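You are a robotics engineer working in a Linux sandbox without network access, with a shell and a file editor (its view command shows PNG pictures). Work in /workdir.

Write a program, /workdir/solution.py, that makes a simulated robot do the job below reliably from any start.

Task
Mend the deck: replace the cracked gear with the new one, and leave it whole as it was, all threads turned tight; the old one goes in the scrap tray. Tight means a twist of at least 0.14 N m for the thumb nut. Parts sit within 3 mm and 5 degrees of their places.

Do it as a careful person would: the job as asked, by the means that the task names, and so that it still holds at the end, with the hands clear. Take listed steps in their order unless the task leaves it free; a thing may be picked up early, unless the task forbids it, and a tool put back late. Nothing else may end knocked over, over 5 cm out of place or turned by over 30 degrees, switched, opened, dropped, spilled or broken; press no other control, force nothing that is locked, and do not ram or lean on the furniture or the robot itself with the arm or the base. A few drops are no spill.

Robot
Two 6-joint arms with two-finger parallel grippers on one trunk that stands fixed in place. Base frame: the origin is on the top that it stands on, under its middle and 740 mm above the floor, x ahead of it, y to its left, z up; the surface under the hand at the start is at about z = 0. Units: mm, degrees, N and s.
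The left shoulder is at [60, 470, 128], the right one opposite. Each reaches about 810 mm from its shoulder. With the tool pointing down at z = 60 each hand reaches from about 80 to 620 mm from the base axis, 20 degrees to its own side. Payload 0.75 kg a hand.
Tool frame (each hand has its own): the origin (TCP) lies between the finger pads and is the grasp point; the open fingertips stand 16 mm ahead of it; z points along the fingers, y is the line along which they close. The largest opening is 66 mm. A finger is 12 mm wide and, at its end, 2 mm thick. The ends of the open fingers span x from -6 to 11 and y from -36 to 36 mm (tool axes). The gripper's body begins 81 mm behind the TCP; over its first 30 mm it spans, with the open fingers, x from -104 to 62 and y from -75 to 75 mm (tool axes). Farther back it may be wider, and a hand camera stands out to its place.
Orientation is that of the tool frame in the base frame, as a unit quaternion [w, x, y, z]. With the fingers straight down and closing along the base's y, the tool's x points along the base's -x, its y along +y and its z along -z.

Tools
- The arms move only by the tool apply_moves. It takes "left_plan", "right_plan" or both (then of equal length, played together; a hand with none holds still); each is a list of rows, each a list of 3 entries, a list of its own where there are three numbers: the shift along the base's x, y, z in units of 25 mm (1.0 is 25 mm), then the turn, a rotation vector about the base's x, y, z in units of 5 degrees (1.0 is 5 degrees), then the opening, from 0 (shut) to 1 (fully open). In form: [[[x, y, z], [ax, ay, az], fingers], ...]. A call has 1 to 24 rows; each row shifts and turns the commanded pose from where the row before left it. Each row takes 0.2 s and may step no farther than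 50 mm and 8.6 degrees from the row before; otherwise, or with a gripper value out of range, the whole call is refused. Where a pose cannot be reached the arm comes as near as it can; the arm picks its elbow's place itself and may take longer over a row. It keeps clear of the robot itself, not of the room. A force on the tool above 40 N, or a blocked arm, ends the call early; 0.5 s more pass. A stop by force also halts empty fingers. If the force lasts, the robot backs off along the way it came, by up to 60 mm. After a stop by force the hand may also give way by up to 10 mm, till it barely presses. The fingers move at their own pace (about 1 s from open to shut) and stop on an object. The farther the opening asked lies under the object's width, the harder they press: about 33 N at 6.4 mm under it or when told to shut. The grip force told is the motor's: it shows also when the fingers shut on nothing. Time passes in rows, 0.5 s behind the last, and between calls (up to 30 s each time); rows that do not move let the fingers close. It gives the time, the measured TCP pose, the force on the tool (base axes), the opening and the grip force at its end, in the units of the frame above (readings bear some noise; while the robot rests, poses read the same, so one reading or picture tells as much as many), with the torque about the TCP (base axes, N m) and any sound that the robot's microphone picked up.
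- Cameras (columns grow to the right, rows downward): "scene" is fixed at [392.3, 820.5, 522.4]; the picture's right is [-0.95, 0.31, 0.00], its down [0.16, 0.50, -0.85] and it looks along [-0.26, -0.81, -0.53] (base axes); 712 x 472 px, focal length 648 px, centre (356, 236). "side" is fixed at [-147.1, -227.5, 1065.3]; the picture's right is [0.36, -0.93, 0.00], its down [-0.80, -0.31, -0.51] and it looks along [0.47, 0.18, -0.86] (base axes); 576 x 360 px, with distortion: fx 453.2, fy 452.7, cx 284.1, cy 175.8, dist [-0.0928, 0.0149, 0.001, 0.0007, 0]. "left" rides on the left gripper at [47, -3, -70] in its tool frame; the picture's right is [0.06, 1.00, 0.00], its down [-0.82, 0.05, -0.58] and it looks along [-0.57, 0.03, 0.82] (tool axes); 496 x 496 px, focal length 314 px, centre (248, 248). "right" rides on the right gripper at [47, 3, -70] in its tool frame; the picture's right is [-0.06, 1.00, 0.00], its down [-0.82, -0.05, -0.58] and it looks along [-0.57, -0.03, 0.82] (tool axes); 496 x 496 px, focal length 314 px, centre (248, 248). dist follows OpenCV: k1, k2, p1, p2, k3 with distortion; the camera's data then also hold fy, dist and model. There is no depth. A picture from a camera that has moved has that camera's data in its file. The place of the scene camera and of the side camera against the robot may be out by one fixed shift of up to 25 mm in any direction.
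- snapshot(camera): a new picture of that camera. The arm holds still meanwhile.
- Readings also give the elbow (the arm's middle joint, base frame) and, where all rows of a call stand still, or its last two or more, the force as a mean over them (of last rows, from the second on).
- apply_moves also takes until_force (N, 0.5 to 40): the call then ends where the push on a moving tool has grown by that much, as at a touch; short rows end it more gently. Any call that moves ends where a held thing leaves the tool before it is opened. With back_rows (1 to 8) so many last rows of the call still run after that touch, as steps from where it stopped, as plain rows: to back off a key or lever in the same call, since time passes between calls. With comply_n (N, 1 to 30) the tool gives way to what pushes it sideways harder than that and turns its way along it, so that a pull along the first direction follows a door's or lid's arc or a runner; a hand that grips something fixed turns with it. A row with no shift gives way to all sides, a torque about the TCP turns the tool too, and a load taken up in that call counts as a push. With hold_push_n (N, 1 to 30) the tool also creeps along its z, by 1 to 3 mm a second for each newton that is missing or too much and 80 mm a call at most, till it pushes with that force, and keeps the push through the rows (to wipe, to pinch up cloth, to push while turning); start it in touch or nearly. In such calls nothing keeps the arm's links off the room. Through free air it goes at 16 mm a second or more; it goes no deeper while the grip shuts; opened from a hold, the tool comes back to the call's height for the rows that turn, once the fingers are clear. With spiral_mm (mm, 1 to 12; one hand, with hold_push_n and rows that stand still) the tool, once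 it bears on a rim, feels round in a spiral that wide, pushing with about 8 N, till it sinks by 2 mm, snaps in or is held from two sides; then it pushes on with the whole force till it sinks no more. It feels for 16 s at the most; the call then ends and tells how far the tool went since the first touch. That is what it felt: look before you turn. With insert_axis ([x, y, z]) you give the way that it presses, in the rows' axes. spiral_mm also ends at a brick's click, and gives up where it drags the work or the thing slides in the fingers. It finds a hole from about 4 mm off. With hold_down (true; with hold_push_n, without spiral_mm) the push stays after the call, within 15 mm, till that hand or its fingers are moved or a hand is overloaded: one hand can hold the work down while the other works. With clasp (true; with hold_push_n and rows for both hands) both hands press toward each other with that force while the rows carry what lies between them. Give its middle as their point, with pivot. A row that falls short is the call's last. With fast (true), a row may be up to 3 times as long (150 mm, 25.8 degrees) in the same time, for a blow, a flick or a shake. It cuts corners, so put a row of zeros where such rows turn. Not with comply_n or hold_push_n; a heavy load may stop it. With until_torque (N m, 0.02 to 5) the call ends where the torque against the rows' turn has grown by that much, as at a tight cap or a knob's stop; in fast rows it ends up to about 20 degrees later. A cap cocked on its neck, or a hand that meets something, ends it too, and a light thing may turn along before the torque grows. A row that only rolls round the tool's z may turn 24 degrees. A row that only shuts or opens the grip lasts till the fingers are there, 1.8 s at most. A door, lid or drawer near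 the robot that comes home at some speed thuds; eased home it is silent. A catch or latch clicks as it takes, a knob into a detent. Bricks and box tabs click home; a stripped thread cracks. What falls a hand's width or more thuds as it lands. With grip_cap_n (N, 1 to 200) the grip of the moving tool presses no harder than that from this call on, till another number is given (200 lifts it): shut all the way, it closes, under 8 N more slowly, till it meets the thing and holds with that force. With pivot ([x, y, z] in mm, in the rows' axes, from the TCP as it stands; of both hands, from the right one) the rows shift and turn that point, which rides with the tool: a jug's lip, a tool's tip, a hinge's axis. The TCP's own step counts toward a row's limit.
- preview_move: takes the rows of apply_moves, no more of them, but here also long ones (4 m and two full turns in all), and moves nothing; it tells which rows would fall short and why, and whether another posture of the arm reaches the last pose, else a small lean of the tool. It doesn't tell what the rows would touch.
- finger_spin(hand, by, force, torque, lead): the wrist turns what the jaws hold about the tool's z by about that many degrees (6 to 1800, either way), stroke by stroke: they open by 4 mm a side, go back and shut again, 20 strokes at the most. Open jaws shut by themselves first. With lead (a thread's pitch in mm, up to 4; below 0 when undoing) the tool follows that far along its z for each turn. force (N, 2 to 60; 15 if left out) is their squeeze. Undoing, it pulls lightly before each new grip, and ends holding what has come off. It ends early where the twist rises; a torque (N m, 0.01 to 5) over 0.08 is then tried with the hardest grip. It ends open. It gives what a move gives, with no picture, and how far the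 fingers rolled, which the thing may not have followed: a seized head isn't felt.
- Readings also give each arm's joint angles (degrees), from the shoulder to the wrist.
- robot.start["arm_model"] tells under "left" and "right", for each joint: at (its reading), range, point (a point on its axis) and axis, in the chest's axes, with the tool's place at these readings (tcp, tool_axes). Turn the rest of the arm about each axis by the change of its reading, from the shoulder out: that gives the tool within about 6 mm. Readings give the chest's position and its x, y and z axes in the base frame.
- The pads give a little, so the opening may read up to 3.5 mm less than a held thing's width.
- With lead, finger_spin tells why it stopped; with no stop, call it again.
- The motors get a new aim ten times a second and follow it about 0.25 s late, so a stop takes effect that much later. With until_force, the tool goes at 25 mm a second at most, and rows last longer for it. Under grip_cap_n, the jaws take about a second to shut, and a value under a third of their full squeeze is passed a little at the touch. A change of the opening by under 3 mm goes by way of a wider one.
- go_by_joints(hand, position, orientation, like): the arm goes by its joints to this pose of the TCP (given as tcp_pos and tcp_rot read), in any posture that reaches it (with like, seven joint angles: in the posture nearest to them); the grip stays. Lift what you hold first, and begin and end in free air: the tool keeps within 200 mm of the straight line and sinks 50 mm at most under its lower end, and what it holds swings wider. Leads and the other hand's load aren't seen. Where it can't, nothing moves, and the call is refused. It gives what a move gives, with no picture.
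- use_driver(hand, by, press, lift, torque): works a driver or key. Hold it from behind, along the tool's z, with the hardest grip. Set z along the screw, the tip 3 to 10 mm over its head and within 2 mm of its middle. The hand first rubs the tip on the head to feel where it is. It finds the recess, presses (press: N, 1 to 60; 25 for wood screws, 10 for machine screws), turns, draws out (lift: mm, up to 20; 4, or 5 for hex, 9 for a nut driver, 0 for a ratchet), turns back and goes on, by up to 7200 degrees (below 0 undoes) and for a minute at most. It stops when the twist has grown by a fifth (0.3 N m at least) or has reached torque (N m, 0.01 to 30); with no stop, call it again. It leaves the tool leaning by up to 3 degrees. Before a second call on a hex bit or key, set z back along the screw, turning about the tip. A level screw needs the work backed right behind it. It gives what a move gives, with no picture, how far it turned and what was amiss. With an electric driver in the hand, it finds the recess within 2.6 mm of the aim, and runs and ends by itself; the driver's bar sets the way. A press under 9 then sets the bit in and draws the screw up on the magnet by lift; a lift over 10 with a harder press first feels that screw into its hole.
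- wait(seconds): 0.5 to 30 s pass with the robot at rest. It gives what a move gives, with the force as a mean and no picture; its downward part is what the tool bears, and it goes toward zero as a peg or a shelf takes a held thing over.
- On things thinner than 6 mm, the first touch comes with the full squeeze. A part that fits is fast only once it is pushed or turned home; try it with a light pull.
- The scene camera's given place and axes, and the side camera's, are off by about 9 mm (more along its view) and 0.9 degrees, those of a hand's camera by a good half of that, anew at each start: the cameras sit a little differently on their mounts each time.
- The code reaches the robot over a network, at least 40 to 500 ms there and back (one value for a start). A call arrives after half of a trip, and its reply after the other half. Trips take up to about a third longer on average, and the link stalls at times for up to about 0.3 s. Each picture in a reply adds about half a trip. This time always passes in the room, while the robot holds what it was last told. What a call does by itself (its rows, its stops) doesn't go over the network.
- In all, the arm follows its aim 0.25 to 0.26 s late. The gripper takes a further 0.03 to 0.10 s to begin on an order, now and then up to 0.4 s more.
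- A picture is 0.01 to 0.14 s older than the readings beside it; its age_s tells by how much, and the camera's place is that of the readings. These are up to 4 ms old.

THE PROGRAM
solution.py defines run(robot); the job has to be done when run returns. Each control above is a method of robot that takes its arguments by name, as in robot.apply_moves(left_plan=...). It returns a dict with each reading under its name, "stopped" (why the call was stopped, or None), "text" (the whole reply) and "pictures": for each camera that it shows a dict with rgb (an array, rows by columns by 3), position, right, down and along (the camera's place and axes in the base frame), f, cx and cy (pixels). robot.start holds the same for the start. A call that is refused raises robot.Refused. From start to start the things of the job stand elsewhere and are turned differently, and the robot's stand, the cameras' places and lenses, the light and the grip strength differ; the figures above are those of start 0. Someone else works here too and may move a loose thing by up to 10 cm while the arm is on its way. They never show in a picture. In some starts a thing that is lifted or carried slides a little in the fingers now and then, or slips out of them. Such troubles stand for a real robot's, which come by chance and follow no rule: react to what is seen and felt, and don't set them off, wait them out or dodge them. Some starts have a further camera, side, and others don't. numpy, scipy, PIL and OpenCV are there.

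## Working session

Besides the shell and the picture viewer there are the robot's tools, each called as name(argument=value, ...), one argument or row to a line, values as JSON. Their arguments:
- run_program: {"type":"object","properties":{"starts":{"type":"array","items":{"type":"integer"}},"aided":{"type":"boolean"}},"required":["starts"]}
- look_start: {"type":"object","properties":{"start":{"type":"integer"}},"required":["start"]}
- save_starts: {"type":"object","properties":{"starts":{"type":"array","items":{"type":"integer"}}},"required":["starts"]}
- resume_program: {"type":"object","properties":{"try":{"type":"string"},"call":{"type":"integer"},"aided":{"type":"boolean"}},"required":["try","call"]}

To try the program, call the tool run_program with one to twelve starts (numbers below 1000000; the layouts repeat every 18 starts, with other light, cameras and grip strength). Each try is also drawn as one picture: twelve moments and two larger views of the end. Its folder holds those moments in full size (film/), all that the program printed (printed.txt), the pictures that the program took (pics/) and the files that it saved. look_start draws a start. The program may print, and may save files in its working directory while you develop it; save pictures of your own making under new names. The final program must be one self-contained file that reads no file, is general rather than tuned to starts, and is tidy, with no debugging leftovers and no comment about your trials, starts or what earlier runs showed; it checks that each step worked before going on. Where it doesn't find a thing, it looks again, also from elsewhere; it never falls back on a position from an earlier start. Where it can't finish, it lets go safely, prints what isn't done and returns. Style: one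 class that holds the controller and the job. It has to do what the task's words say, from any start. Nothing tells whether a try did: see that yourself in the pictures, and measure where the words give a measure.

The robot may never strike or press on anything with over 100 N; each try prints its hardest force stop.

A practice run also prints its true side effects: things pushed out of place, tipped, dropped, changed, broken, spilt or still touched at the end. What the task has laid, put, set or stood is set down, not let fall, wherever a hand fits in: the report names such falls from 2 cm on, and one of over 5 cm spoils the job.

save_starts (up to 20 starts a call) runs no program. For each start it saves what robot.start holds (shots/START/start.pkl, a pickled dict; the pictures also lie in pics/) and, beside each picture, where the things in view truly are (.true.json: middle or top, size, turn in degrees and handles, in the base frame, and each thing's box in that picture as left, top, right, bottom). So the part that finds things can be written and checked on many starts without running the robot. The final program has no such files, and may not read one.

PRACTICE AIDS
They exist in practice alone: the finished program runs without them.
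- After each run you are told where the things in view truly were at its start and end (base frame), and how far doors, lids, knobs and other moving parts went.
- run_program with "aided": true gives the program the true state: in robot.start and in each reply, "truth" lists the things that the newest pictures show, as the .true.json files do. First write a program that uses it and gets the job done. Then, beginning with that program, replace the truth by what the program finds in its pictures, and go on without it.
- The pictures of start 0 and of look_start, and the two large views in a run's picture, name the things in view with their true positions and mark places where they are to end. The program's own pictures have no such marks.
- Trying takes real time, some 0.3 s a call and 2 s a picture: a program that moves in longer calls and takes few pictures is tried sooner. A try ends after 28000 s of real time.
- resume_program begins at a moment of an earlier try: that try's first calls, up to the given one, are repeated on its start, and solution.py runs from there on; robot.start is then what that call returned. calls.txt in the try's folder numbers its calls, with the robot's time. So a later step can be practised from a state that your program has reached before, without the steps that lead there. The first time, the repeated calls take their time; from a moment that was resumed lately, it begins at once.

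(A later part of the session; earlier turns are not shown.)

```bash
cd /workdir; for s in 137 39 44 52; do echo "=== $s"; awk '/FORCED DROP/{f=1} f' runs/049_start$s/trace.txt | grep -E "FORCED|hunt|RAISED|easiest|grip |on_seat" | cut -c1-190; done
```

```text
=== 137
FORCED DROP
 235 t481 on_seat bridge -> False [('gear bridge', [241.0, 128.0, 44.0], -60.0, 8)]
 243 t496 hunt bridge [254.14 127.74 101.88] 90 -> q0.93 n350 merit 0.80 at [248.62 129.38  43.65] tilt 12 [('gear bridge', [241.0, 128.0, 44.0], -60.0, 8)]
 243 t496 easiest bridge [1080] -> ns cost 5.1 w 17.3 at [248.36 125.33  55.81] yaw -59 lean [-10.82  -5.43  -0.  ]
 253 t543 grip bridge [248.62 129.82  39.07   7.06 -10.46 -59.12] [247.44 125.69  55.62 -59.35] 17.30 -> None [ -4.29  -0.   -15.93  -0.04   0.28  -0.43] F[0.4, 0.2, 0.6] Tz0.01 w17.5
 269 t571 on_seat bridge -> True [('gear bridge', [252.0, 151.0, 55.0], -50.0, 0)]
 281 t591 grip bridge [257.93 151.5   50.12   0.27   0.05 -49.3 ] [259.21 149.91  66.62 -49.3 ] 17.30 -> None [ -3.15   0.01 -16.78   0.17  -0.01  -0.24] F[0.1, 0.9, 5.8] Tz0.01 w17.5
FORCED DROP
 295 t614 on_seat bridge -> False [('gear bridge', [280.0, 136.0, 46.0], -50.0, 79)]
 303 t628 hunt bridge [283.44 125.55 117.79] 90 -> q0.47 n171 merit 0.26 at [285.28 135.8   46.28] tilt 93 [('gear bridge', [280.0, 136.0, 46.0], -50.0, 79)]
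 311 t672 hunt bridge [281.92 132.82  46.48] 24 -> q0.45 n162 merit 0.32 at [283.98 139.37  45.46] tilt 85 [('gear bridge', [280.0, 136.0, 46.0], -50.0, 79)]
 333 t736 hunt bridge [154.38 474.39   0.  ] 90 -> q0.10 n36 merit -0.05 at [124.16 506.95  10.64] tilt 90 [('gear bridge', [280.0, 136.0, 46.0], -50.0, 79)]
 341 t781 hunt bridge [138.98 531.03   0.  ] 90 -> q0.21 n68 merit -0.16 at [125.99 482.58  52.09] tilt 89 [('gear bridge', [280.0, 136.0, 46.0], -50.0, 79)]
 358 t836 hunt bridge [-99.55  62.94   0.  ] 90 -> q0.58 n50 merit -0.07 at [-99.5   29.73   6.31] tilt 90 [('gear bridge', [280.0, 136.0, 46.0], -50.0, 79)]
 374 t881 hunt bridge [-36.06  10.52   0.  ] 90 -> q0.41 n33 merit -0.48 at [11.56 38.34 51.68] tilt 62 [('gear bridge', [280.0, 136.0, 46.0], -50.0, 79)]
 382 t927 hunt bridge [132.95 407.94   0.  ] 90 -> q0.14 n54 merit -0.12 at [116.87 430.1   16.22] tilt 60 [('gear bridge', [280.0, 136.0, 46.0], -50.0, 79)]
 390 t974 hunt bridge [ 359.73 -128.29    0.53] 90 -> q0.30 n76 merit 0.02 at [ 448.06 -154.51   50.04] tilt 62 [('gear bridge', [280.0, 136.0, 46.0], -50.0, 79)]
 390 t974 easiest bridge [540] -> ns cost 63.5 w 8.5 at [286.78 134.2   59.19] yaw -50 lean [-4.87 14.96  0.  ]
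 399 t1019 grip bridge [280.36 135.6   45.19 -76.85  40.75 -35.68] [286.61 133.31  59.3  -49.45] 8.50 -> None [ -2.04  -4.5  -14.54 -89.84  -7.22  -7.28] F[0.7, -1.4, 2.6] Tz-0.04 w8.6
 402 t1021 easiest bridge [72] -> ns cost 0.5 w 8.5 at [152.68 268.02  27.71] yaw -53 lean [40.    0.03  0.  ]
 417 t1052 hunt bridge [144.45 264.52  16.51] 90 -> q0.72 n260 merit 0.64 at [137.64 259.08   8.6 ] tilt 90 [('gear bridge', [132.0, 259.0, 9.0], -49.0, 90)]
 417 t1052 easiest bridge [540] -> ns cost 59.8 w 8.5 at [138.98 257.59  23.4 ] yaw -48 lean [ 0. -0. -0.]
 426 t1098 grip bridge [134.93 257.02   9.45 -84.24  37.41 -37.4 ] [139.61 258.56  24.25 -47.88] 8.50 -> None [ -1.82  -4.5  -14.66 -90.12  -0.26   0.1 ] F[0.1, 0.2, 4.8] Tz0.0 w8.6
 428 t1099 easiest bridge [72] -> ns cost 0.9 w 8.5 at [378.64 274.94  21.1 ] yaw -33 lean [40.   -0.16 -0.  ]
 444 t1134 hunt bridge [373.43 268.21  10.79] 90 -> q0.95 n359 merit 0.93 at [373.32 274.48   5.36] tilt 0 [('gear bridge', [368.0, 272.0, 5.0], -33.0, 180)]
 444 t1134 easiest bridge [1620] -> ns cost 0.0 w 17.3 at [375.02 273.42  17.36] yaw -32 lean [-0. -0.  0.]
 454 t1180 grip bridge [374.3  273.65   0.72   0.03   0.1  -31.93] [376.02 272.57  17.22 -31.93] 17.30 -> None [ -1.08  -0.   -15.97  -0.01   0.16   0.13] F[0.9, -1.7, 7.4] Tz0.01 w17.2
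 471 t1210 settle RAISED the hand didn't get to its place
 471 t1210 insert RAISED the hand didn't get to its place
 473 t1213 easiest bridge [72] -> ns cost 0.0 w 17.3 at [232.46 331.46  16.44] yaw -39 lean [-0.01 -0.24  0.  ]
 486 t1236 on_seat bridge -> False [('gear bridge', [224.0, 331.0, 5.0], -39.0, 180)]
 486 t1236 easiest bridge [1620] -> ns cost 0.0 w 17.3 at [231.97 331.38  16.54] yaw -39 lean [ 0.  0. -0.]
 488 t1240 easiest bridge [1620] -> ns cost 0.0 w 17.3 at [231.57 330.96  16.54] yaw -39 lean [ 0.  0. -0.]
 498 t1254 grip bridge [230.14 332.21   0.86   0.03   0.08 -38.54] [231.72 330.95  17.36 -38.54] 17.30 -> None [ -1.67  -0.   -15.74  -0.02  -0.25  -0.09] F[-1.0, 0.8, 6.0] Tz-0.01 w17.5
 518 t1289 on_seat bridge -> True [('gear bridge', [252.0, 151.0, 55.0], -50.0, 180)]
 531 t1311 grip bridge [258.16 151.69  50.11   0.32   0.01 -49.38] [259.43 150.09  66.61 -49.38] 17.30 -> None [ -1.56   0.03 -16.56   0.34  -0.07   0.15] F[0.0, -0.7, 5.1] Tz-0.05 w17.5
FORCED DROP
 544 t1331 on_seat bridge -> False [('gear bridge', [218.0, 134.0, 39.0], -1.0, 162)]
 552 t1346 hunt bridge [251.64 150.69 105.61] 90 -> q0.89 n340 merit 0.80 at [224.86 134.94  37.87] tilt 19 [('gear bridge', [218.0, 134.0, 39.0], -1.0, 162)]
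 553 t1346 easiest bridge [1080] -> ns cost 2.7 w 17.3 at [223.99 132.22  49.69] yaw 1 lean [-12.91 -13.87   0.  ]
 564 t1396 grip bridge [225.43 136.26  34.14  13.01 -13.74   0.83] [223.52 132.53  50.22   0.83] 17.30 -> None [ -2.2    0.01 -16.91   0.17  -0.12  -0.06] F[0.2, -0.8, 4.7] Tz0.05 w17.5
 578 t1422 on_seat bridge -> True [('gear bridge', [251.0, 152.0, 55.0], -50.0, 180)]
 588 t1437 grip bridge [258.1  151.61  50.36   0.09   0.08 -49.29] [259.41 150.06  66.86 -49.29] 17.30 -> None [ -2.77   0.01 -16.85   0.11   0.12  -0.01] F[0.8, 0.2, 7.3] Tz0.02 w17.5
FORCED DROP
 602 t1459 on_seat bridge -> False [('gear bridge', [267.0, 152.0, 47.0], -49.0, 92)]
 610 t1474 hunt bridge [281.48 157.93  98.13] 90 -> q0.69 n252 merit 0.56 at [274.29 152.71  46.08] tilt 90 [('gear bridge', [267.0, 152.0, 47.0], -49.0, 92)]
 618 t1518 hunt bridge [270.93 149.71  46.08] 24 -> q0.70 n256 merit 0.56 at [274.28 152.63  46.17] tilt 90 [('gear bridge', [267.0, 152.0, 47.0], -49.0, 92)]
 619 t1518 easiest bridge [540] -> ns cost 69.6 w 8.5 at [278.54 147.84  62.36] yaw -48 lean [ 0. 15. -0.]
 631 t1547 grip bridge [270.27 150.22  46.72 -84.12  37.82 -37.81] [277.89 148.41  62.91 -48.41] 8.50 -> None [ -2.69  -4.5  -17.27 -89.47 -11.72 -11.53] F[2.0, -0.7, 3.5] Tz-0.03 w8.6
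 633 t1549 easiest bridge [72] -> ns cost 0.0 w 8.5 at [ 71.11 197.33  33.76] yaw -90 lean [40.   -0.08  0.  ]
 634 t1553 step RAISED the bridge slipped out of the fingers
 634 t1553 follow RAISED the bridge slipped out of the fingers
 634 t1553 carry RAISED the bridge slipped out of the fingers
 641 t1564 on_seat bridge -> False [('gear bridge', [-50.0, 194.0, 5.0], -112.0, 0)]
 649 t1579 hunt bridge [110.82 185.29 120.33] 90 -> q0.19 n60 merit 0.00 at [198.3  203.8   48.73] tilt 45 [('gear bridge', [-50.0, 194.0, 5.0], -112.0, 0)]
 657 t1621 hunt bridge [237.89 157.87  82.34] 90 -> q0.29 n97 merit 0.12 at [299.72 188.2   45.98] tilt 41 [('gear bridge', [-50.0, 194.0, 5.0], -112.0, 0)]
 679 t1692 hunt bridge [-45.6 192.8   0. ] 90 -> q0.77 n285 merit 0.69 at [-43.98 194.93   3.7 ] tilt 0 [('gear bridge', [-50.0, 194.0, 5.0], -112.0, 0)]
 679 t1692 easiest bridge [1620] -> ns cost 0.0 w 17.3 at [-44.71 193.06  15.7 ] yaw -111 lean [-0.  0. -0.]
 693 t1744 grip bridge [ -43.89  194.89   -1.63    0.19    0.13 -111.13] [ -44.64  192.98   14.86 -111.13] 17.30 -> None [ -3.51  -0.01 -16.39  -0.08   0.42   0.03] F[1.2, -1.1, 7.9] Tz-0.03
 712 t1778 on_seat bridge -> True [('gear bridge', [251.0, 151.0, 55.0], -50.0, 0)]
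=== 39
FORCED DROP
 270 t451 on_seat bridge -> False [('gear bridge', [200.0, 81.0, 47.0], -109.0, 45)]
 278 t465 hunt bridge [191.48  69.1  105.37] 90 -> q0.94 n359 merit 0.81 at [191.83  75.15  45.99] tilt 45 [('gear bridge', [200.0, 81.0, 47.0], -109.0, 45)]
 281 t465 easiest bridge [540] -> ns cost 47.4 w 18.8 at [198.79  79.42  61.37] yaw 72 lean [-18.42  14.49   0.  ]
 294 t517 grip RAISED the fingers missed the bridge
 294 t517 pick_up RAISED the fingers missed the bridge
 301 t527 on_seat bridge -> False [('gear bridge', [201.0, 84.0, 47.0], -108.0, 42)]
 309 t540 hunt bridge [188.85  76.24  42.8 ] 90 -> q0.95 n364 merit 0.82 at [192.92  78.33  46.04] tilt 42 [('gear bridge', [201.0, 84.0, 47.0], -108.0, 42)]
 310 t540 easiest bridge [540] -> ns cost 43.4 w 18.8 at [196.27  75.14  61.28] yaw -110 lean [15.55 -0.5  -0.  ]
 322 t586 grip RAISED the fingers missed the bridge
 322 t586 pick_up RAISED the fingers missed the bridge
 329 t594 on_seat bridge -> False [('gear bridge', [201.0, 83.0, 47.0], -108.0, 42)]
 337 t607 hunt bridge [190.07  79.32  42.71] 90 -> q0.96 n367 merit 0.82 at [192.91  77.92  45.97] tilt 42 [('gear bridge', [201.0, 83.0, 47.0], -108.0, 42)]
 338 t607 easiest bridge [540] -> ns cost 45.3 w 18.8 at [196.62  74.45  62.63] yaw -110 lean [15.66  0.   -0.  ]
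 353 t657 grip RAISED the fingers missed the bridge
 353 t657 pick_up RAISED the fingers missed the bridge
 360 t666 on_seat bridge -> False [('gear bridge', [200.0, 83.0, 47.0], -108.0, 42)]
 368 t679 hunt bridge [190.05  78.92  42.64] 90 -> q0.95 n365 merit 0.82 at [192.6   77.11  46.03] tilt 42 [('gear bridge', [200.0, 83.0, 47.0], -108.0, 42)]
 370 t679 easiest bridge [540] -> ns cost 43.3 w 18.8 at [196.58  75.68  61.25] yaw -110 lean [15.51  0.    0.  ]
 383 t727 grip RAISED the fingers missed the bridge
 383 t727 pick_up RAISED the fingers missed the bridge
 390 t735 on_seat bridge -> False [('gear bridge', [201.0, 84.0, 47.0], -108.0, 42)]
 398 t748 hunt bridge [189.75  78.1   42.69] 90 -> q0.94 n361 merit 0.81 at [192.99  78.38  45.97] tilt 42 [('gear bridge', [201.0, 84.0, 47.0], -108.0, 42)]
 399 t748 easiest bridge [540] -> ns cost 43.7 w 18.8 at [198.51  81.35  61.16] yaw 70 lean [-15.41   0.58  -0.  ]
 413 t800 grip bridge [ 190.38   79.58   43.28  -28.81   39.53 -104.23] [198.76  81.61  61.8   70.3 ] 18.80 -> None [  -1.94    2.05  -19.65    0.76   41.97 -174.45] F[0.9, -1.8, 5.1] Tz-0.0
 415 t802 easiest bridge [72] -> ns cost 16.2 w 18.8 at [207.13 246.    22.14] yaw -58 lean [27.06  0.35 -0.  ]
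 424 t817 easiest bridge [1620] -> ns cost 0.0 w 17.3 at [200.17 242.26  15.39] yaw -58 lean [0. 0. 0.]
 426 t819 easiest bridge [1620] -> ns cost 0.0 w 17.3 at [200.32 244.57  15.39] yaw -58 lean [0. 0. 0.]
 438 t833 grip bridge [199.03 245.4   -0.5    0.08  -0.06 122.06] [200.1  243.68  16.   -57.94] 17.30 -> None [  -3.81    0.    -15.7    -0.27    0.05 -179.97] F[0.8, -1.0, 6.2] Tz-0.06 w17.
 460 t865 on_seat bridge -> True [('gear bridge', [183.0, 82.0, 55.0], 71.0, 0)]
 478 t888 grip bridge [ 174.96   76.65   50.2     0.07   -0.04 -110.1 ] [ 174.26   74.77   66.7  -110.1 ] 17.30 -> None [ -2.75  -0.05 -15.98  -0.6    0.69  -0.04] F[-0.1, -1.2, 7.0] Tz0.0 w
FORCED DROP
 493 t907 on_seat bridge -> False [('gear bridge', [212.0, 78.0, 54.0], 86.0, 0)]
 501 t920 hunt bridge [203.23  66.04 109.6 ] 90 -> q0.89 n336 merit 0.75 at [204.11  71.97  52.67] tilt 0 [('gear bridge', [212.0, 78.0, 54.0], 86.0, 0)]
 501 t920 easiest bridge [1620] -> ns cost 2.5 w 17.3 at [203.92  69.98  64.67] yaw -95 lean [-0. -0.  0.]
 514 t967 grip bridge [203.58  72.02  48.66   0.02   0.01 -95.44] [203.39  70.02  65.16 -95.44] 17.30 -> None [ -2.98  -0.01 -16.43  -0.09   0.16  -0.27] F[-0.3, 0.5, 3.0] Tz0.02 w17.5
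 516 t971 step RAISED the bridge slipped out of the fingers
 516 t971 follow RAISED the bridge slipped out of the fingers
 516 t971 carry RAISED the bridge slipped out of the fingers
 516 t971 insert RAISED the bridge slipped out of the fingers
 523 t979 on_seat bridge -> False [('gear bridge', [201.0, 79.0, 47.0], 64.0, 89)]
 531 t992 hunt bridge [202.97  70.36  74.98] 90 -> q0.83 n296 merit 0.68 at [192.52  73.64  45.44] tilt 90 [('gear bridge', [201.0, 79.0, 47.0], 64.0, 89)]
 532 t992 easiest bridge [540] -> ns cost 71.2 w 8.5 at [192.52  73.64  64.24] yaw -118 lean [-0.  0. -0.]
 543 t1036 grip bridge [188.57  76.64  46.3  -54.    89.1  -88.99] [ 192.58   74.55   65.1  -117.55] 8.50 -> None [  0.56  -4.5  -18.78 -90.    -0.21  -0.09] F[1.7, -1.1, 2.3] Tz0.01 w8.6
 547 t1038 easiest bridge [72] -> ns cost 1.5 w 8.5 at [327.16 175.95  24.31] yaw -1 lean [-40.     0.05   0.  ]
 563 t1065 hunt bridge [327.92 188.88   9.02] 90 -> q0.96 n356 merit 0.93 at [328.88 182.7    4.66] tilt 0 [('gear bridge', [334.0, 192.0, 5.0], 180.0, 0)]
 563 t1065 easiest bridge [1620] -> ns cost 1.5 w 17.3 at [330.88 182.65  16.66] yaw -1 lean [0. 0. 0.]
 577 t1115 grip bridge [328.02 184.36  -0.87   0.01   0.12  -1.43] [330.05 184.31  15.62  -1.43] 17.30 -> None [ -3.27   0.   -15.75   0.    -0.13  -0.36] F[-1.1, 2.3, 7.7] Tz0.04 w17.5
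 600 t1151 on_seat bridge -> True [('gear bridge', [184.0, 82.0, 55.0], 71.0, 0)]
 614 t1170 grip bridge [ 175.33   76.81   50.25   -0.16    0.34 -110.25] [ 174.72   74.89   66.75 -110.25] 17.30 -> None [ -1.99  -0.04 -16.98  -0.46  -0.09   0.06] F[-0.5, -0.5, 4.2] Tz0.01
FORCED DROP
 627 t1185 on_seat bridge -> False [('gear bridge', [190.0, 83.0, 56.0], 92.0, 43)]
 635 t1198 hunt bridge [181.16  82.42 100.28] 90 -> q0.95 n362 merit 0.79 at [182.38  77.97  54.59] tilt 43 [('gear bridge', [190.0, 83.0, 56.0], 92.0, 43)]
 635 t1198 easiest bridge [540] -> ns cost 33.7 w 18.8 at [185.65  76.15  65.96] yaw -87 lean [15.5  0.   0. ]
 644 t1239 grip bridge [178.89  78.41  52.   -25.86  39.57 -81.26] [185.19  76.06  66.65 -86.71] 18.80 -> None [ -3.55  -2.   -14.84 -26.31   9.46   2.08] F[-0.4, -0.3, 2.7] Tz0.02 w19.2
 646 t1241 easiest bridge [72] -> ns cost 15.8 w 18.8 at [289.86 279.4   23.09] yaw -39 lean [-26.48  -8.97  -0.  ]
 654 t1253 easiest bridge [1620] -> ns cost 0.0 w 17.3 at [294.34 285.08  13.69] yaw -37 lean [0. 0. 0.]
 656 t1256 easiest bridge [1620] -> ns cost 0.0 w 17.3 at [296.37 289.22  13.69] yaw -37 lean [ 0.  0. -0.]
 665 t1265 grip bridge [294.67 289.86  -0.67   0.03   0.06 -37.52] [296.27 288.63  15.83 -37.52] 17.30 -> None [ -0.69   0.01 -16.44   0.16   0.19  -0.28] F[0.4, -0.2, 4.4] Tz0.0 w17.3
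 685 t1295 on_seat bridge -> True [('gear bridge', [184.0, 82.0, 55.0], 71.0, 0)]
 698 t1312 grip bridge [ 175.25   77.06   50.22   -0.05    0.19 -110.32] [ 174.59   75.15   66.72 -110.33] 17.30 -> None [ -2.4   -0.03 -16.86  -0.37   0.16   0.  ] F[-0.3, -1.7, 3.6] Tz-0.0
FORCED DROP
 712 t1329 on_seat bridge -> False [('gear bridge', [170.0, 106.0, 45.0], 67.0, 6)]
 720 t1342 hunt bridge [162.3   98.87 111.25] 90 -> q0.86 n321 merit 0.74 at [162.9  101.76  44.05] tilt 5 [('gear bridge', [170.0, 106.0, 45.0], 67.0, 6)]
 720 t1342 easiest bridge [1620] -> ns cost 3.2 w 17.3 at [164.56 103.2   56.01] yaw 66 lean [-4.4 -0.   0. ]
 734 t1394 grip bridge [ 162.5   101.88   40.42   -0.02    6.22 -114.39] [164.39 102.99  56.87  65.63] 17.30 -> None [   0.43    0.03  -17.15    5.42    0.68 -179.59] F[1.6, -0.6, 3.8] Tz0.0
 753 t1424 on_seat bridge -> True [('gear bridge', [184.0, 82.0, 55.0], -109.0, 0)]
=== 44
FORCED DROP
 243 t506 on_seat bridge -> False [('gear bridge', [281.0, 116.0, 47.0], -135.0, 89)]
 251 t524 hunt bridge [282.53 108.12 111.35] 90 -> q0.57 n207 merit 0.44 at [275.96 110.33  46.79] tilt 90 [('gear bridge', [281.0, 116.0, 47.0], -135.0, 89)]
 259 t570 hunt bridge [272.82 113.55  46.79] 24 -> q0.57 n206 merit 0.43 at [275.87 110.24  46.48] tilt 90 [('gear bridge', [281.0, 116.0, 47.0], -135.0, 89)]
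< truncated 9 characters > hunt bridge [152.97 474.08   0.  ] 90 -> q0.23 n82 merit -0.03 at [124.71 515.16  49.77] tilt 66 [('gear bridge', [281.0, 116.0, 47.0], -135.0, 89)]
 289 t683 hunt bridge [501.54 205.25   0.  ] 90 -> q0.30 n105 merit 0.02 at [522.87 185.92  43.16] tilt 91 [('gear bridge', [281.0, 116.0, 47.0], -135.0, 89)]
 297 t730 hunt bridge [126.78 404.08   0.  ] 90 -> q0.09 n29 merit -0.09 at [154.62 456.05  21.46] tilt 90 [('gear bridge', [281.0, 116.0, 47.0], -135.0, 89)]
 305 t776 hunt bridge [140.29 525.25   0.  ] 90 -> q0.13 n44 merit -0.12 at [ 95.92 541.94  52.36] tilt 62 [('gear bridge', [281.0, 116.0, 47.0], -135.0, 89)]
 316 t827 hunt bridge [ 324.79 -128.67    0.46] 90 -> q0.25 n70 merit -0.12 at [ 322.49 -218.97   26.66] tilt 60 [('gear bridge', [281.0, 116.0, 47.0], -135.0, 89)]
 316 t827 easiest bridge [540] -> ns cost 64.1 w 8.5 at [277.3  111.63  62.28] yaw 44 lean [-0. -0.  0.]
 326 t877 grip bridge [ 272.8   113.03   47.04  -41.3   101.25 -101.25] [277.38 111.21  62.84  44.38] 8.50 -> None [  -2.4     4.5   -14.92   -0.31 -126.88  127.49] F[-0.1, 0.2, 3.2] Tz0.03 
 327 t879 step RAISED the bridge slipped out of the fingers
 327 t879 follow RAISED the bridge slipped out of the fingers
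 327 t879 pick_up RAISED the bridge slipped out of the fingers
 334 t890 on_seat bridge -> False [('gear bridge', [282.0, 117.0, 47.0], -136.0, 89)]
 342 t908 hunt bridge [277.13 112.08  61.93] 90 -> q0.55 n200 merit 0.41 at [276.44 110.95  46.39] tilt 90 [('gear bridge', [282.0, 117.0, 47.0], -136.0, 89)]
 350 t953 hunt bridge [273.31 114.19  46.39] 24 -> q0.56 n203 merit 0.42 at [276.39 110.9   46.38] tilt 90 [('gear bridge', [282.0, 117.0, 47.0], -136.0, 89)]
 372 t1014 hunt bridge [152.69 467.6    0.  ] 90 -> q0.20 n71 merit -0.06 at [126.42 510.59  50.91] tilt 65 [('gear bridge', [282.0, 117.0, 47.0], -136.0, 89)]
 380 t1061 hunt bridge [501.87 205.39   0.  ] 90 -> q0.33 n125 merit 0.12 at [507.27 209.69   9.9 ] tilt 42 [('gear bridge', [282.0, 117.0, 47.0], -136.0, 89)]
 388 t1108 hunt bridge [123.51 400.15   0.  ] 90 -> q0.23 n73 merit -0.11 at [135.07 470.34  53.3 ] tilt 64 [('gear bridge', [282.0, 117.0, 47.0], -136.0, 89)]
 396 t1154 hunt bridge [-63.99 135.15   0.  ] 90 -> q0.24 n86 merit -0.06 at [-67.88 189.56   1.64] tilt 0 [('gear bridge', [282.0, 117.0, 47.0], -136.0, 89)]
 412 t1202 hunt bridge [133.03 534.3    0.  ] 90 -> q0.09 n26 merit -0.26 at [143.99 455.64  18.98] tilt 90 [('gear bridge', [282.0, 117.0, 47.0], -136.0, 89)]
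 420 t1246 hunt bridge [ 324.79 -128.67    0.46] 90 -> q0.51 n144 merit 0.14 at [ 310.48 -220.85   28.19] tilt 52 [('gear bridge', [282.0, 117.0, 47.0], -136.0, 89)]
 421 t1246 easiest bridge [540] -> ns cost 68.8 w 8.5 at [270.91 105.6   62.04] yaw -136 lean [-0.   19.37 -0.  ]
 431 t1293 grip bridge [ 273.68  115.74   46.62  -40.94  101.54 -101.54] [ 271.31  107.21   62.28 -136.07] 8.50 -> None [ -1.88  -4.5  -16.6  -89.11 -15.27 -15.23] F[-0.1, -0.9, 3.9] Tz0.03 
 433 t1295 easiest bridge [72] -> ns cost 0.0 w 8.5 at [296.12 295.17  36.55] yaw -39 lean [40.   -0.01  0.  ]
 449 t1330 hunt bridge [286.78 286.39  21.5 ] 90 -> q0.60 n227 merit 0.58 at [277.01 269.     5.93] tilt 0 [('gear bridge', [280.0, 276.0, 5.0], -26.0, 180)]
 457 t1375 hunt bridge [277.01 269.     1.43] 24 -> q0.65 n242 merit 0.63 at [276.   269.45   5.83] tilt 0 [('gear bridge', [280.0, 276.0, 5.0], -26.0, 180)]
 457 t1375 easiest bridge [1620] -> ns cost 0.6 w 17.3 at [277.79 268.57  17.83] yaw -26 lean [0. 0. 0.]
 467 t1404 grip bridge [277.16 269.99   1.18   0.02   0.09 -26.05] [278.98 269.1   17.68 -26.05] 17.30 -> None [ -3.67   0.01 -16.23   0.11   0.18  -0.21] F[0.4, -0.5, 5.2] Tz0.04 w17.5
 480 t1429 on_seat bridge -> True [('gear bridge', [281.0, 134.0, 55.0], -138.0, 180)]
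 497 t1459 grip bridge [ 274.81  127.98   50.08    0.09   -0.03 -138.58] [ 273.28  126.66   66.58 -138.58] 17.30 -> None [ -2.2   -0.04 -17.33  -0.49   0.27  -0.14] F[-0.1, -0.4, 1.3] Tz-0.0
FORCED DROP
 511 t1481 on_seat bridge -> False [('gear bridge', [237.0, 137.0, 42.0], -104.0, 49)]
 519 t1499 hunt bridge [249.69 124.51 106.4 ] 90 -> q0.87 n334 merit 0.78 at [231.86 130.96  40.82] tilt 50 [('gear bridge', [237.0, 137.0, 42.0], -104.0, 49)]
 523 t1499 easiest bridge [540] -> ns cost 47.9 w 18.8 at [243.45 152.34  52.85] yaw -103 lean [ 23.95 -14.13   0.  ]
 536 t1551 grip bridge [229.07 132.31  38.73 -37.6   43.89 -98.02] [ 243.97  152.95   53.71 -102.56] 18.80 -> None [ 17.13  -2.05 -22.03 -26.96  11.78   2.98] F[0.9, -0.7, 2.7] Tz-0.06 w18.6
 538 t1552 easiest bridge [72] -> ns cost 16.2 w 18.8 at [108.52 195.07  23.36] yaw -78 lean [-27.26 -11.05   0.  ]
 546 t1568 easiest bridge [1620] -> ns cost 0.1 w 17.3 at [121.01 173.41  15.34] yaw -76 lean [ 0.  0. -0.]
 548 t1571 easiest bridge [1620] -> ns cost 0.1 w 17.3 at [119.18 173.45  15.34] yaw -75 lean [ 0.  0. -0.]
 557 t1585 grip bridge [118.85 175.6   -0.01   0.04   0.04 -75.12] [119.37 173.66  16.49 -75.12] 17.30 -> None [ -1.     0.02 -15.87   0.19  -0.07  -0.24] F[-0.1, 1.1, 3.4] Tz0.01 w17.2
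 572 t1612 on_seat bridge -> True [('gear bridge', [281.0, 134.0, 55.0], -138.0, 0)]
 580 t1625 grip bridge [ 274.84  128.27   49.65    0.03   -0.27 -138.64] [ 273.31  127.     66.15 -138.64] 17.30 -> None [ -2.18   0.02 -16.35   0.31  -0.03   0.17] F[0.0, -0.2, 5.3] Tz-0.02
FORCED DROP
 594 t1648 on_seat bridge -> False [('gear bridge', [303.0, 130.0, 47.0], -135.0, 87)]
 602 t1666 hunt bridge [294.05 136.86 110.87] 90 -> q0.49 n180 merit 0.36 at [295.71 123.4   47.83] tilt 98 [('gear bridge', [303.0, 130.0, 47.0], -135.0, 87)]
 610 t1709 hunt bridge [292.55 126.55  48.43] 24 -> q0.55 n200 merit 0.41 at [298.05 123.5   46.67] tilt 90 [('gear bridge', [303.0, 130.0, 47.0], -135.0, 87)]
 632 t1766 hunt bridge [152.36 469.41   0.  ] 90 -> q0.14 n45 merit -0.06 at [160.34 454.25  10.15] tilt 90 [('gear bridge', [303.0, 130.0, 47.0], -135.0, 87)]
 640 t1811 hunt bridge [503.64 206.69   0.  ] 90 -> q0.36 n137 merit 0.15 at [507.42 208.63   8.11] tilt 31 [('gear bridge', [303.0, 130.0, 47.0], -135.0, 87)]
 648 t1853 hunt bridge [132.49 532.25   0.  ] 90 -> q0.22 n79 merit -0.03 at [142.2  481.73  49.38] tilt 65 [('gear bridge', [303.0, 130.0, 47.0], -135.0, 87)]
 656 t1898 hunt bridge [123.9 402.7   0. ] 90 -> q0.26 n91 merit -0.20 at [123.63 395.13   3.79] tilt 90 [('gear bridge', [303.0, 130.0, 47.0], -135.0, 87)]
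 664 t1944 hunt bridge [ 324.79 -128.67    0.46] 90 -> q0.14 n50 merit -0.13 at [ 359.24 -219.34   25.75] tilt 90 [('gear bridge', [303.0, 130.0, 47.0], -135.0, 87)]
 664 t1944 easiest bridge [540] -> ns cost 69.9 w 8.5 at [296.64 122.09  65.47] yaw -135 lean [-0.  0. -0.]
 674 t1990 grip bridge [ 294.67  127.83   47.25  -41.73  100.87 -100.89] [ 296.44  123.23   66.05 -135.06] 8.50 -> None [ -0.74  -4.5  -17.65 -89.97  -0.14   0.  ] F[0.7, -2.0, 4.2] Tz0.01 w
 682 t1991 easiest bridge [72] -> ns cost 2.0 w 8.5 at [145.01   1.03  23.37] yaw -19 lean [-40.     0.06   0.  ]
 701 t2032 hunt bridge [147.41  10.86   7.33] 90 -> q0.57 n215 merit 0.55 at [146.32   3.26   3.96] tilt 0 [('gear bridge', [153.0, 8.0, 5.0], -18.0, 0)]
 709 t2077 hunt bridge [146.32   3.26  -0.54] 24 -> q0.57 n213 merit 0.54 at [146.11   3.53   3.85] tilt 0 [('gear bridge', [153.0, 8.0, 5.0], -18.0, 0)]
 709 t2077 easiest bridge [1620] -> ns cost 2.0 w 17.3 at [148.01   2.88  15.85] yaw -19 lean [ 0. -0.  0.]
 718 t2099 grip bridge [145.6    4.09  -0.83   0.01   0.04 -18.58] [147.51   3.45  15.67 -18.58] 17.30 -> None [ -2.18  -0.01 -16.67  -0.07   0.09   0.03] F[0.4, 0.0, 5.4] Tz-0.01 w17.5
 736 t2134 on_seat bridge -> True [('gear bridge', [281.0, 134.0, 55.0], -138.0, 0)]
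 748 t2154 grip bridge [ 274.88  127.97   50.26    0.09    0.09 -138.56] [ 273.37  126.62   66.76 -138.56] 17.30 -> None [ -1.81  -0.   -16.71  -0.02  -0.07  -0.26] F[0.1, -0.2, 1.8] Tz-0.01
FORCED DROP
 762 t2177 on_seat bridge -> False [('gear bridge', [248.0, 182.0, 29.0], -103.0, 146)]
 770 t2195 hunt bridge [280.07 139.87 115.99] 90 -> q0.86 n330 merit 0.77 at [242.92 175.72  28.13] tilt 34 [('gear bridge', [248.0, 182.0, 29.0], -103.0, 146)]
 771 t2195 easiest bridge [1080] -> ns cost 4.0 w 17.3 at [238.1  178.92  38.83] yaw -99 lean [-25.7  -21.75   0.  ]
 782 t2239 grip bridge [244.9  175.58  25.68   0.39 -38.06 -95.26] [238.42 180.63  40.13 -98.41] 17.30 -> None [ -1.85  -0.   -16.02  -0.01   0.07  -0.07] F[-1.4, 1.8, 3.6] Tz-0.06 w17.2
 801 t2274 on_seat bridge -> True [('gear bridge', [281.0, 133.0, 55.0], -138.0, 180)]
=== 52
FORCED DROP
 245 t473 on_seat bridge -> False [('gear bridge', [183.0, 65.0, 47.0], -102.0, 9)]
 253 t488 hunt bridge [183.07  58.7  106.22] 90 -> q0.89 n333 merit 0.75 at [184.93  60.42  45.53] tilt 8 [('gear bridge', [183.0, 65.0, 47.0], -102.0, 9)]
 253 t488 easiest bridge [1080] -> ns cost 10.9 w 17.3 at [191.99  83.53  57.2 ] yaw 77 lean [-7.83  0.53  0.  ]
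 264 t538 grip bridge [ 184.16   60.5    41.81   -6.11    6.64 -102.84] [191.78  83.54  57.93  76.98] 17.30 -> None [ -23.66    0.01  -15.     -0.16    0.23 -179.95] F[2.0, 1.5, 1.6] Tz-0.02
 265 t540 easiest bridge [72] -> ns cost 0.0 w 17.3 at [391.66  94.3   16.45] yaw -49 lean [ 0.14 -0.1  -0.  ]
 271 t552 easiest bridge [1620] -> ns cost 0.0 w 17.3 at [377.64 110.44  16.67] yaw -49 lean [0. 0. 0.]
 273 t554 easiest bridge [1620] -> ns cost 0.0 w 17.3 at [377.29 110.24  16.67] yaw -49 lean [0. 0. 0.]
 288 t576 grip bridge [376.56 111.57   0.77   0.05  -0.03 130.75] [377.87 110.04  17.27 -49.25] 17.30 -> None [ -3.25   0.02 -17.03   1.23  -0.43 179.76] F[-1.7, 1.2, 1.2] Tz0.0 w17.4
 307 t608 on_seat bridge -> True [('gear bridge', [201.0, 59.0, 55.0], 83.0, 0)]
 317 t623 grip bridge [203.56  54.56  50.16   0.06   0.2  -97.94] [203.3   52.53  66.66 -97.94] 17.30 -> None [ -2.01  -0.01 -16.45  -0.09   0.09   0.11] F[0.4, 0.6, 6.4] Tz-0.03 w17.4
FORCED DROP
 331 t644 on_seat bridge -> False [('gear bridge', [186.0, 84.0, 45.0], 78.0, 102)]
 339 t659 hunt bridge [195.41  76.23 113.94] 90 -> q0.52 n187 merit 0.32 at [186.    77.37  43.15] tilt 90 [('gear bridge', [186.0, 84.0, 45.0], 78.0, 102)]
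 347 t702 hunt bridge [181.61  78.32  43.15] 24 -> q0.45 n164 merit 0.32 at [186.44  75.6   44.12] tilt 85 [('gear bridge', [186.0, 84.0, 45.0], 78.0, 102)]
 370 t767 hunt bridge [132.89 527.03   0.  ] 90 -> q0.07 n26 merit -0.19 at [ 86.68 470.84  48.11] tilt 90 [('gear bridge', [186.0, 84.0, 45.0], 78.0, 102)]
 378 t812 hunt bridge [576.28 319.38   0.  ] 90 -> q0.33 n101 merit 0.09 at [537.25 246.38  23.98] tilt 98 [('gear bridge', [186.0, 84.0, 45.0], 78.0, 102)]
 389 t862 hunt bridge [ 26.93 -47.06   0.  ] 90 -> q0.18 n57 merit -0.01 at [35.13 13.3  11.98] tilt 90 [('gear bridge', [186.0, 84.0, 45.0], 78.0, 102)]
 405 t905 hunt bridge [-57.44  74.78   0.  ] 90 -> q0.81 n39 merit -0.26 at [-43.49  73.39  57.92] tilt 77 [('gear bridge', [186.0, 84.0, 45.0], 78.0, 102)]
 413 t948 hunt bridge [403.89 -42.35   0.05] 90 -> q0.25 n94 merit -0.08 at [384.22 -83.12  17.65] tilt 63 [('gear bridge', [186.0, 84.0, 45.0], 78.0, 102)]
 413 t948 easiest bridge [540] -> ns cost 61.9 w 8.5 at [185.59  77.82  58.87] yaw 78 lean [4.96 0.   0.  ]
 422 t990 grip bridge [182.27  79.08  43.79 -63.26  72.3  -83.82] [185.81  80.38  58.92  78.06] 8.50 -> None [  -2.95    4.5   -13.82    5.28 -125.09  125.13] F[-0.4, -0.6, 2.0] Tz-0.03 w8.8
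 424 t992 easiest bridge [72] -> ns cost 0.0 w 8.5 at [312.11 252.64  23.75] yaw -42 lean [40.   -0.21 -0.  ]
 440 t1025 hunt bridge [305.01 247.36  12.45] 90 -> q0.79 n298 merit 0.77 at [308.6  251.38   6.07] tilt 0 [('gear bridge', [301.0, 254.0, 9.0], -44.0, 147)]
 440 t1025 easiest bridge [1620] -> ns cost 0.1 w 17.3 at [310.01 249.96  18.07] yaw -45 lean [-0. -0.  0.]
 449 t1070 grip bridge [309.06 250.74   0.99   0.08  -0.04 134.9 ] [310.48 249.31  17.49 -45.1 ] 17.30 -> None [ -1.67  -0.01 -15.55   0.25   0.15 179.68] F[1.1, -0.3, 6.6] Tz0.0 w17.4
 466 t1098 on_seat bridge -> True [('gear bridge', [201.0, 59.0, 55.0], -97.0, 180)]
 476 t1113 grip bridge [203.63  54.39  50.28   0.04   0.24 -97.96] [203.38  52.35  66.78 -97.96] 17.30 -> None [ -2.8   -0.01 -16.08  -0.08   0.14  -0.15] F[0.3, 1.4, 6.4] Tz-0.03 w17.4
FORCED DROP
 491 t1134 on_seat bridge -> False [('gear bridge', [215.0, 34.0, 46.0], -102.0, 94)]
 499 t1149 hunt bridge [210.5   28.06 107.73] 90 -> q0.73 n262 merit 0.59 at [217.11  28.33  45.73] tilt 90 [('gear bridge', [215.0, 34.0, 46.0], -102.0, 94)]
 507 t1192 hunt bridge [212.71  29.29  45.73] 24 -> q0.72 n257 merit 0.58 at [217.08  28.26  45.75] tilt 90 [('gear bridge', [215.0, 34.0, 46.0], -102.0, 94)]
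 507 t1192 easiest bridge [540] -> ns cost 69.9 w 8.5 at [217.51  30.21  64.55] yaw 78 lean [0. 0. 0.]
 517 t1217 grip bridge [211.62  29.69  45.84 -63.06  78.19 -78.16] [216.45  30.69  64.64  77.79] 8.50 -> None [  -2.16    4.5   -18.91    0.17 -127.02  127.22] F[-0.6, 0.7, 3.2] Tz0.01 w8.7
 519 t1218 easiest bridge [72] -> ns cost 0.0 w 8.5 at [160.01 270.85  24.44] yaw -66 lean [40.    0.06 -0.  ]
 536 t1253 hunt bridge [147.39 267.17   9.9 ] 90 -> q0.78 n290 merit 0.75 at [149.78 268.91   4.78] tilt 0 [('gear bridge', [145.0, 273.0, 5.0], 115.0, 180)]
 536 t1253 easiest bridge [1620] -> ns cost 0.0 w 17.3 at [150.62 267.1   16.78] yaw -65 lean [ 0. -0. -0.]
 546 t1299 grip bridge [150.14 268.52   0.5    0.09  -0.07 114.82] [150.98 266.68  17.   -65.18] 17.30 -> None [ -2.53   0.01 -16.54   0.25  -0.19 179.66] F[0.1, -1.3, 7.5] Tz-0.02 w17.4
 563 t1328 on_seat bridge -> True [('gear bridge', [201.0, 59.0, 55.0], 83.0, 180)]
 574 t1344 grip bridge [203.37  54.22  50.4    0.21   0.05 -97.89] [203.06  52.2   66.9  -97.89] 17.30 -> None [ -1.44   0.01 -15.93   0.07   0.2    0.03] F[0.3, -0.4, 5.3] Tz0.01 w17.4
FORCED DROP
 588 t1365 on_seat bridge -> False [('gear bridge', [213.0, 57.0, 47.0], 83.0, 93)]
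 596 t1381 hunt bridge [218.6   50.51 118.45] 90 -> q0.75 n270 merit 0.61 at [215.55  51.7   45.84] tilt 90 [('gear bridge', [213.0, 57.0, 47.0], 83.0, 93)]
 596 t1381 easiest bridge [540] -> ns cost 78.0 w 8.5 at [218.14  71.53  64.64] yaw -97 lean [0. 0. 0.]
 606 t1426 grip bridge [211.55  51.95  46.06 -65.61  74.74 -74.69] [218.6   71.19  64.87 -97.43] 8.50 -> None [ 19.44  -4.5  -18.59 -89.62  -0.1   -0.11] F[1.0, -0.6, 5.1] Tz0.03 w7.9
 608 t1428 easiest bridge [72] -> ns cost 0.0 w 8.5 at [397.22 270.92  24.08] yaw -29 lean [-40.  -0.   0.]
 623 t1458 hunt bridge [418.8  274.8   10.67] 90 -> q0.85 n322 merit 0.83 at [416.35 272.67   6.44] tilt 0 [('gear bridge', [412.0, 280.0, 5.0], 150.0, 0)]
 623 t1458 easiest bridge [1620] -> ns cost 0.2 w 17.3 at [418.08 271.66  18.44] yaw -30 lean [0. 0. 0.]
 632 t1502 grip bridge [417.35 273.01   1.65   0.03   0.06 -30.22] [419.09 272.    18.14 -30.22] 17.30 -> None [ -1.35  -0.   -15.37  -0.03  -0.14  -0.58] F[0.7, 2.3, 6.1] Tz0.0 w17.4
 646 t1526 on_seat bridge -> True [('gear bridge', [202.0, 59.0, 55.0], 83.0, 0)]
```

```bash
cd /workdir && cat pic.py; ls runs/049_start137/pics | sed -n 1,5p; grep -n "" runs/049_start137/calls.txt | sed -n '267,282p;516,532p' | cut -c1-120
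```

```text
# pic.py RUN scale cols call... : montage of the snapshots taken at these calls (trace numbering), optional crop via env CROP=x0,y0,x1,y1
import sys,os,glob,cv2,numpy as np
run=sys.argv[1]; sc=float(sys.argv[2]); cols=int(sys.argv[3])
snaps=[int(l.split()[0]) for l in open(f'runs/{run}/calls.txt') if 'snapshot' in l]
files=sorted((f for f in glob.glob(f'runs/{run}/pics/*_left.png') if not f.endswith('/000_left.png')),key=lambda f:int(os.path.basename(f).split('_')[0]))
ims=[]
for c in map(int,sys.argv[4:]):
    im=cv2.imread(files[snaps.index(c)-(len(snaps)-len(files))])
    if os.environ.get('CROP'): x0,y0,x1,y1=map(int,os.environ['CROP'].split(',')); im=im[y0:y1,x0:x1]
    im=cv2.resize(im,None,fx=sc,fy=sc,interpolation=cv2.INTER_CUBIC); cv2.putText(im,str(c),(4,14),0,.5,(0,255,255),1); ims.append(im)
while len(ims)%cols: ims.append(0*ims[0])
cv2.imwrite('/tmp/m.png',np.vstack([np.hstack(ims[k:k+cols]) for k in range(0,len(ims),cols)])); print(len(snaps),len(files))
000_left.json
000_left.png
000_right.json
000_right.png
000_scene.json
267:267 567.5 s apply_moves
268:268 571.3 s apply_moves
269:269 571.7 s snapshot
270:270 573.3 s wait
271:271 576.8 s apply_moves
272:272 577.1 s snapshot
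273:273 578.9 s apply_moves
274:274 579.2 s snapshot
275:275 580.9 s apply_moves
276:276 582.8 s apply_moves
277:277 584.7 s apply_moves
278:278 586.6 s apply_moves
279:279 588.5 s apply_moves
280:280 589.9 s apply_moves
281:281 591.1 s apply_moves
282:282 592.6 s apply_moves
516:516 1285.3 s apply_moves
517:517 1289.2 s apply_moves
518:518 1289.6 s snapshot
519:519 1291.1 s wait
520:520 1294.8 s apply_moves
521:521 1295.1 s snapshot
522:522 1296.8 s apply_moves
523:523 1297.1 s snapshot
524:524 1298.6 s apply_moves
525:525 1300.5 s apply_moves
526:526 1302.4 s apply_moves
527:527 1304.2 s apply_moves
528:528 1306.1 s apply_moves
529:529 1307.9 s apply_moves
530:530 1309.4 s apply_moves
531:531 1310.6 s apply_moves
532:532 1312.0 s apply_moves
```

```bash
cd /workdir && CROP=60,100,440,340 python3 pic.py 049_start137 2 2 269 518 274 523 295 602
```

```text
176 176
```

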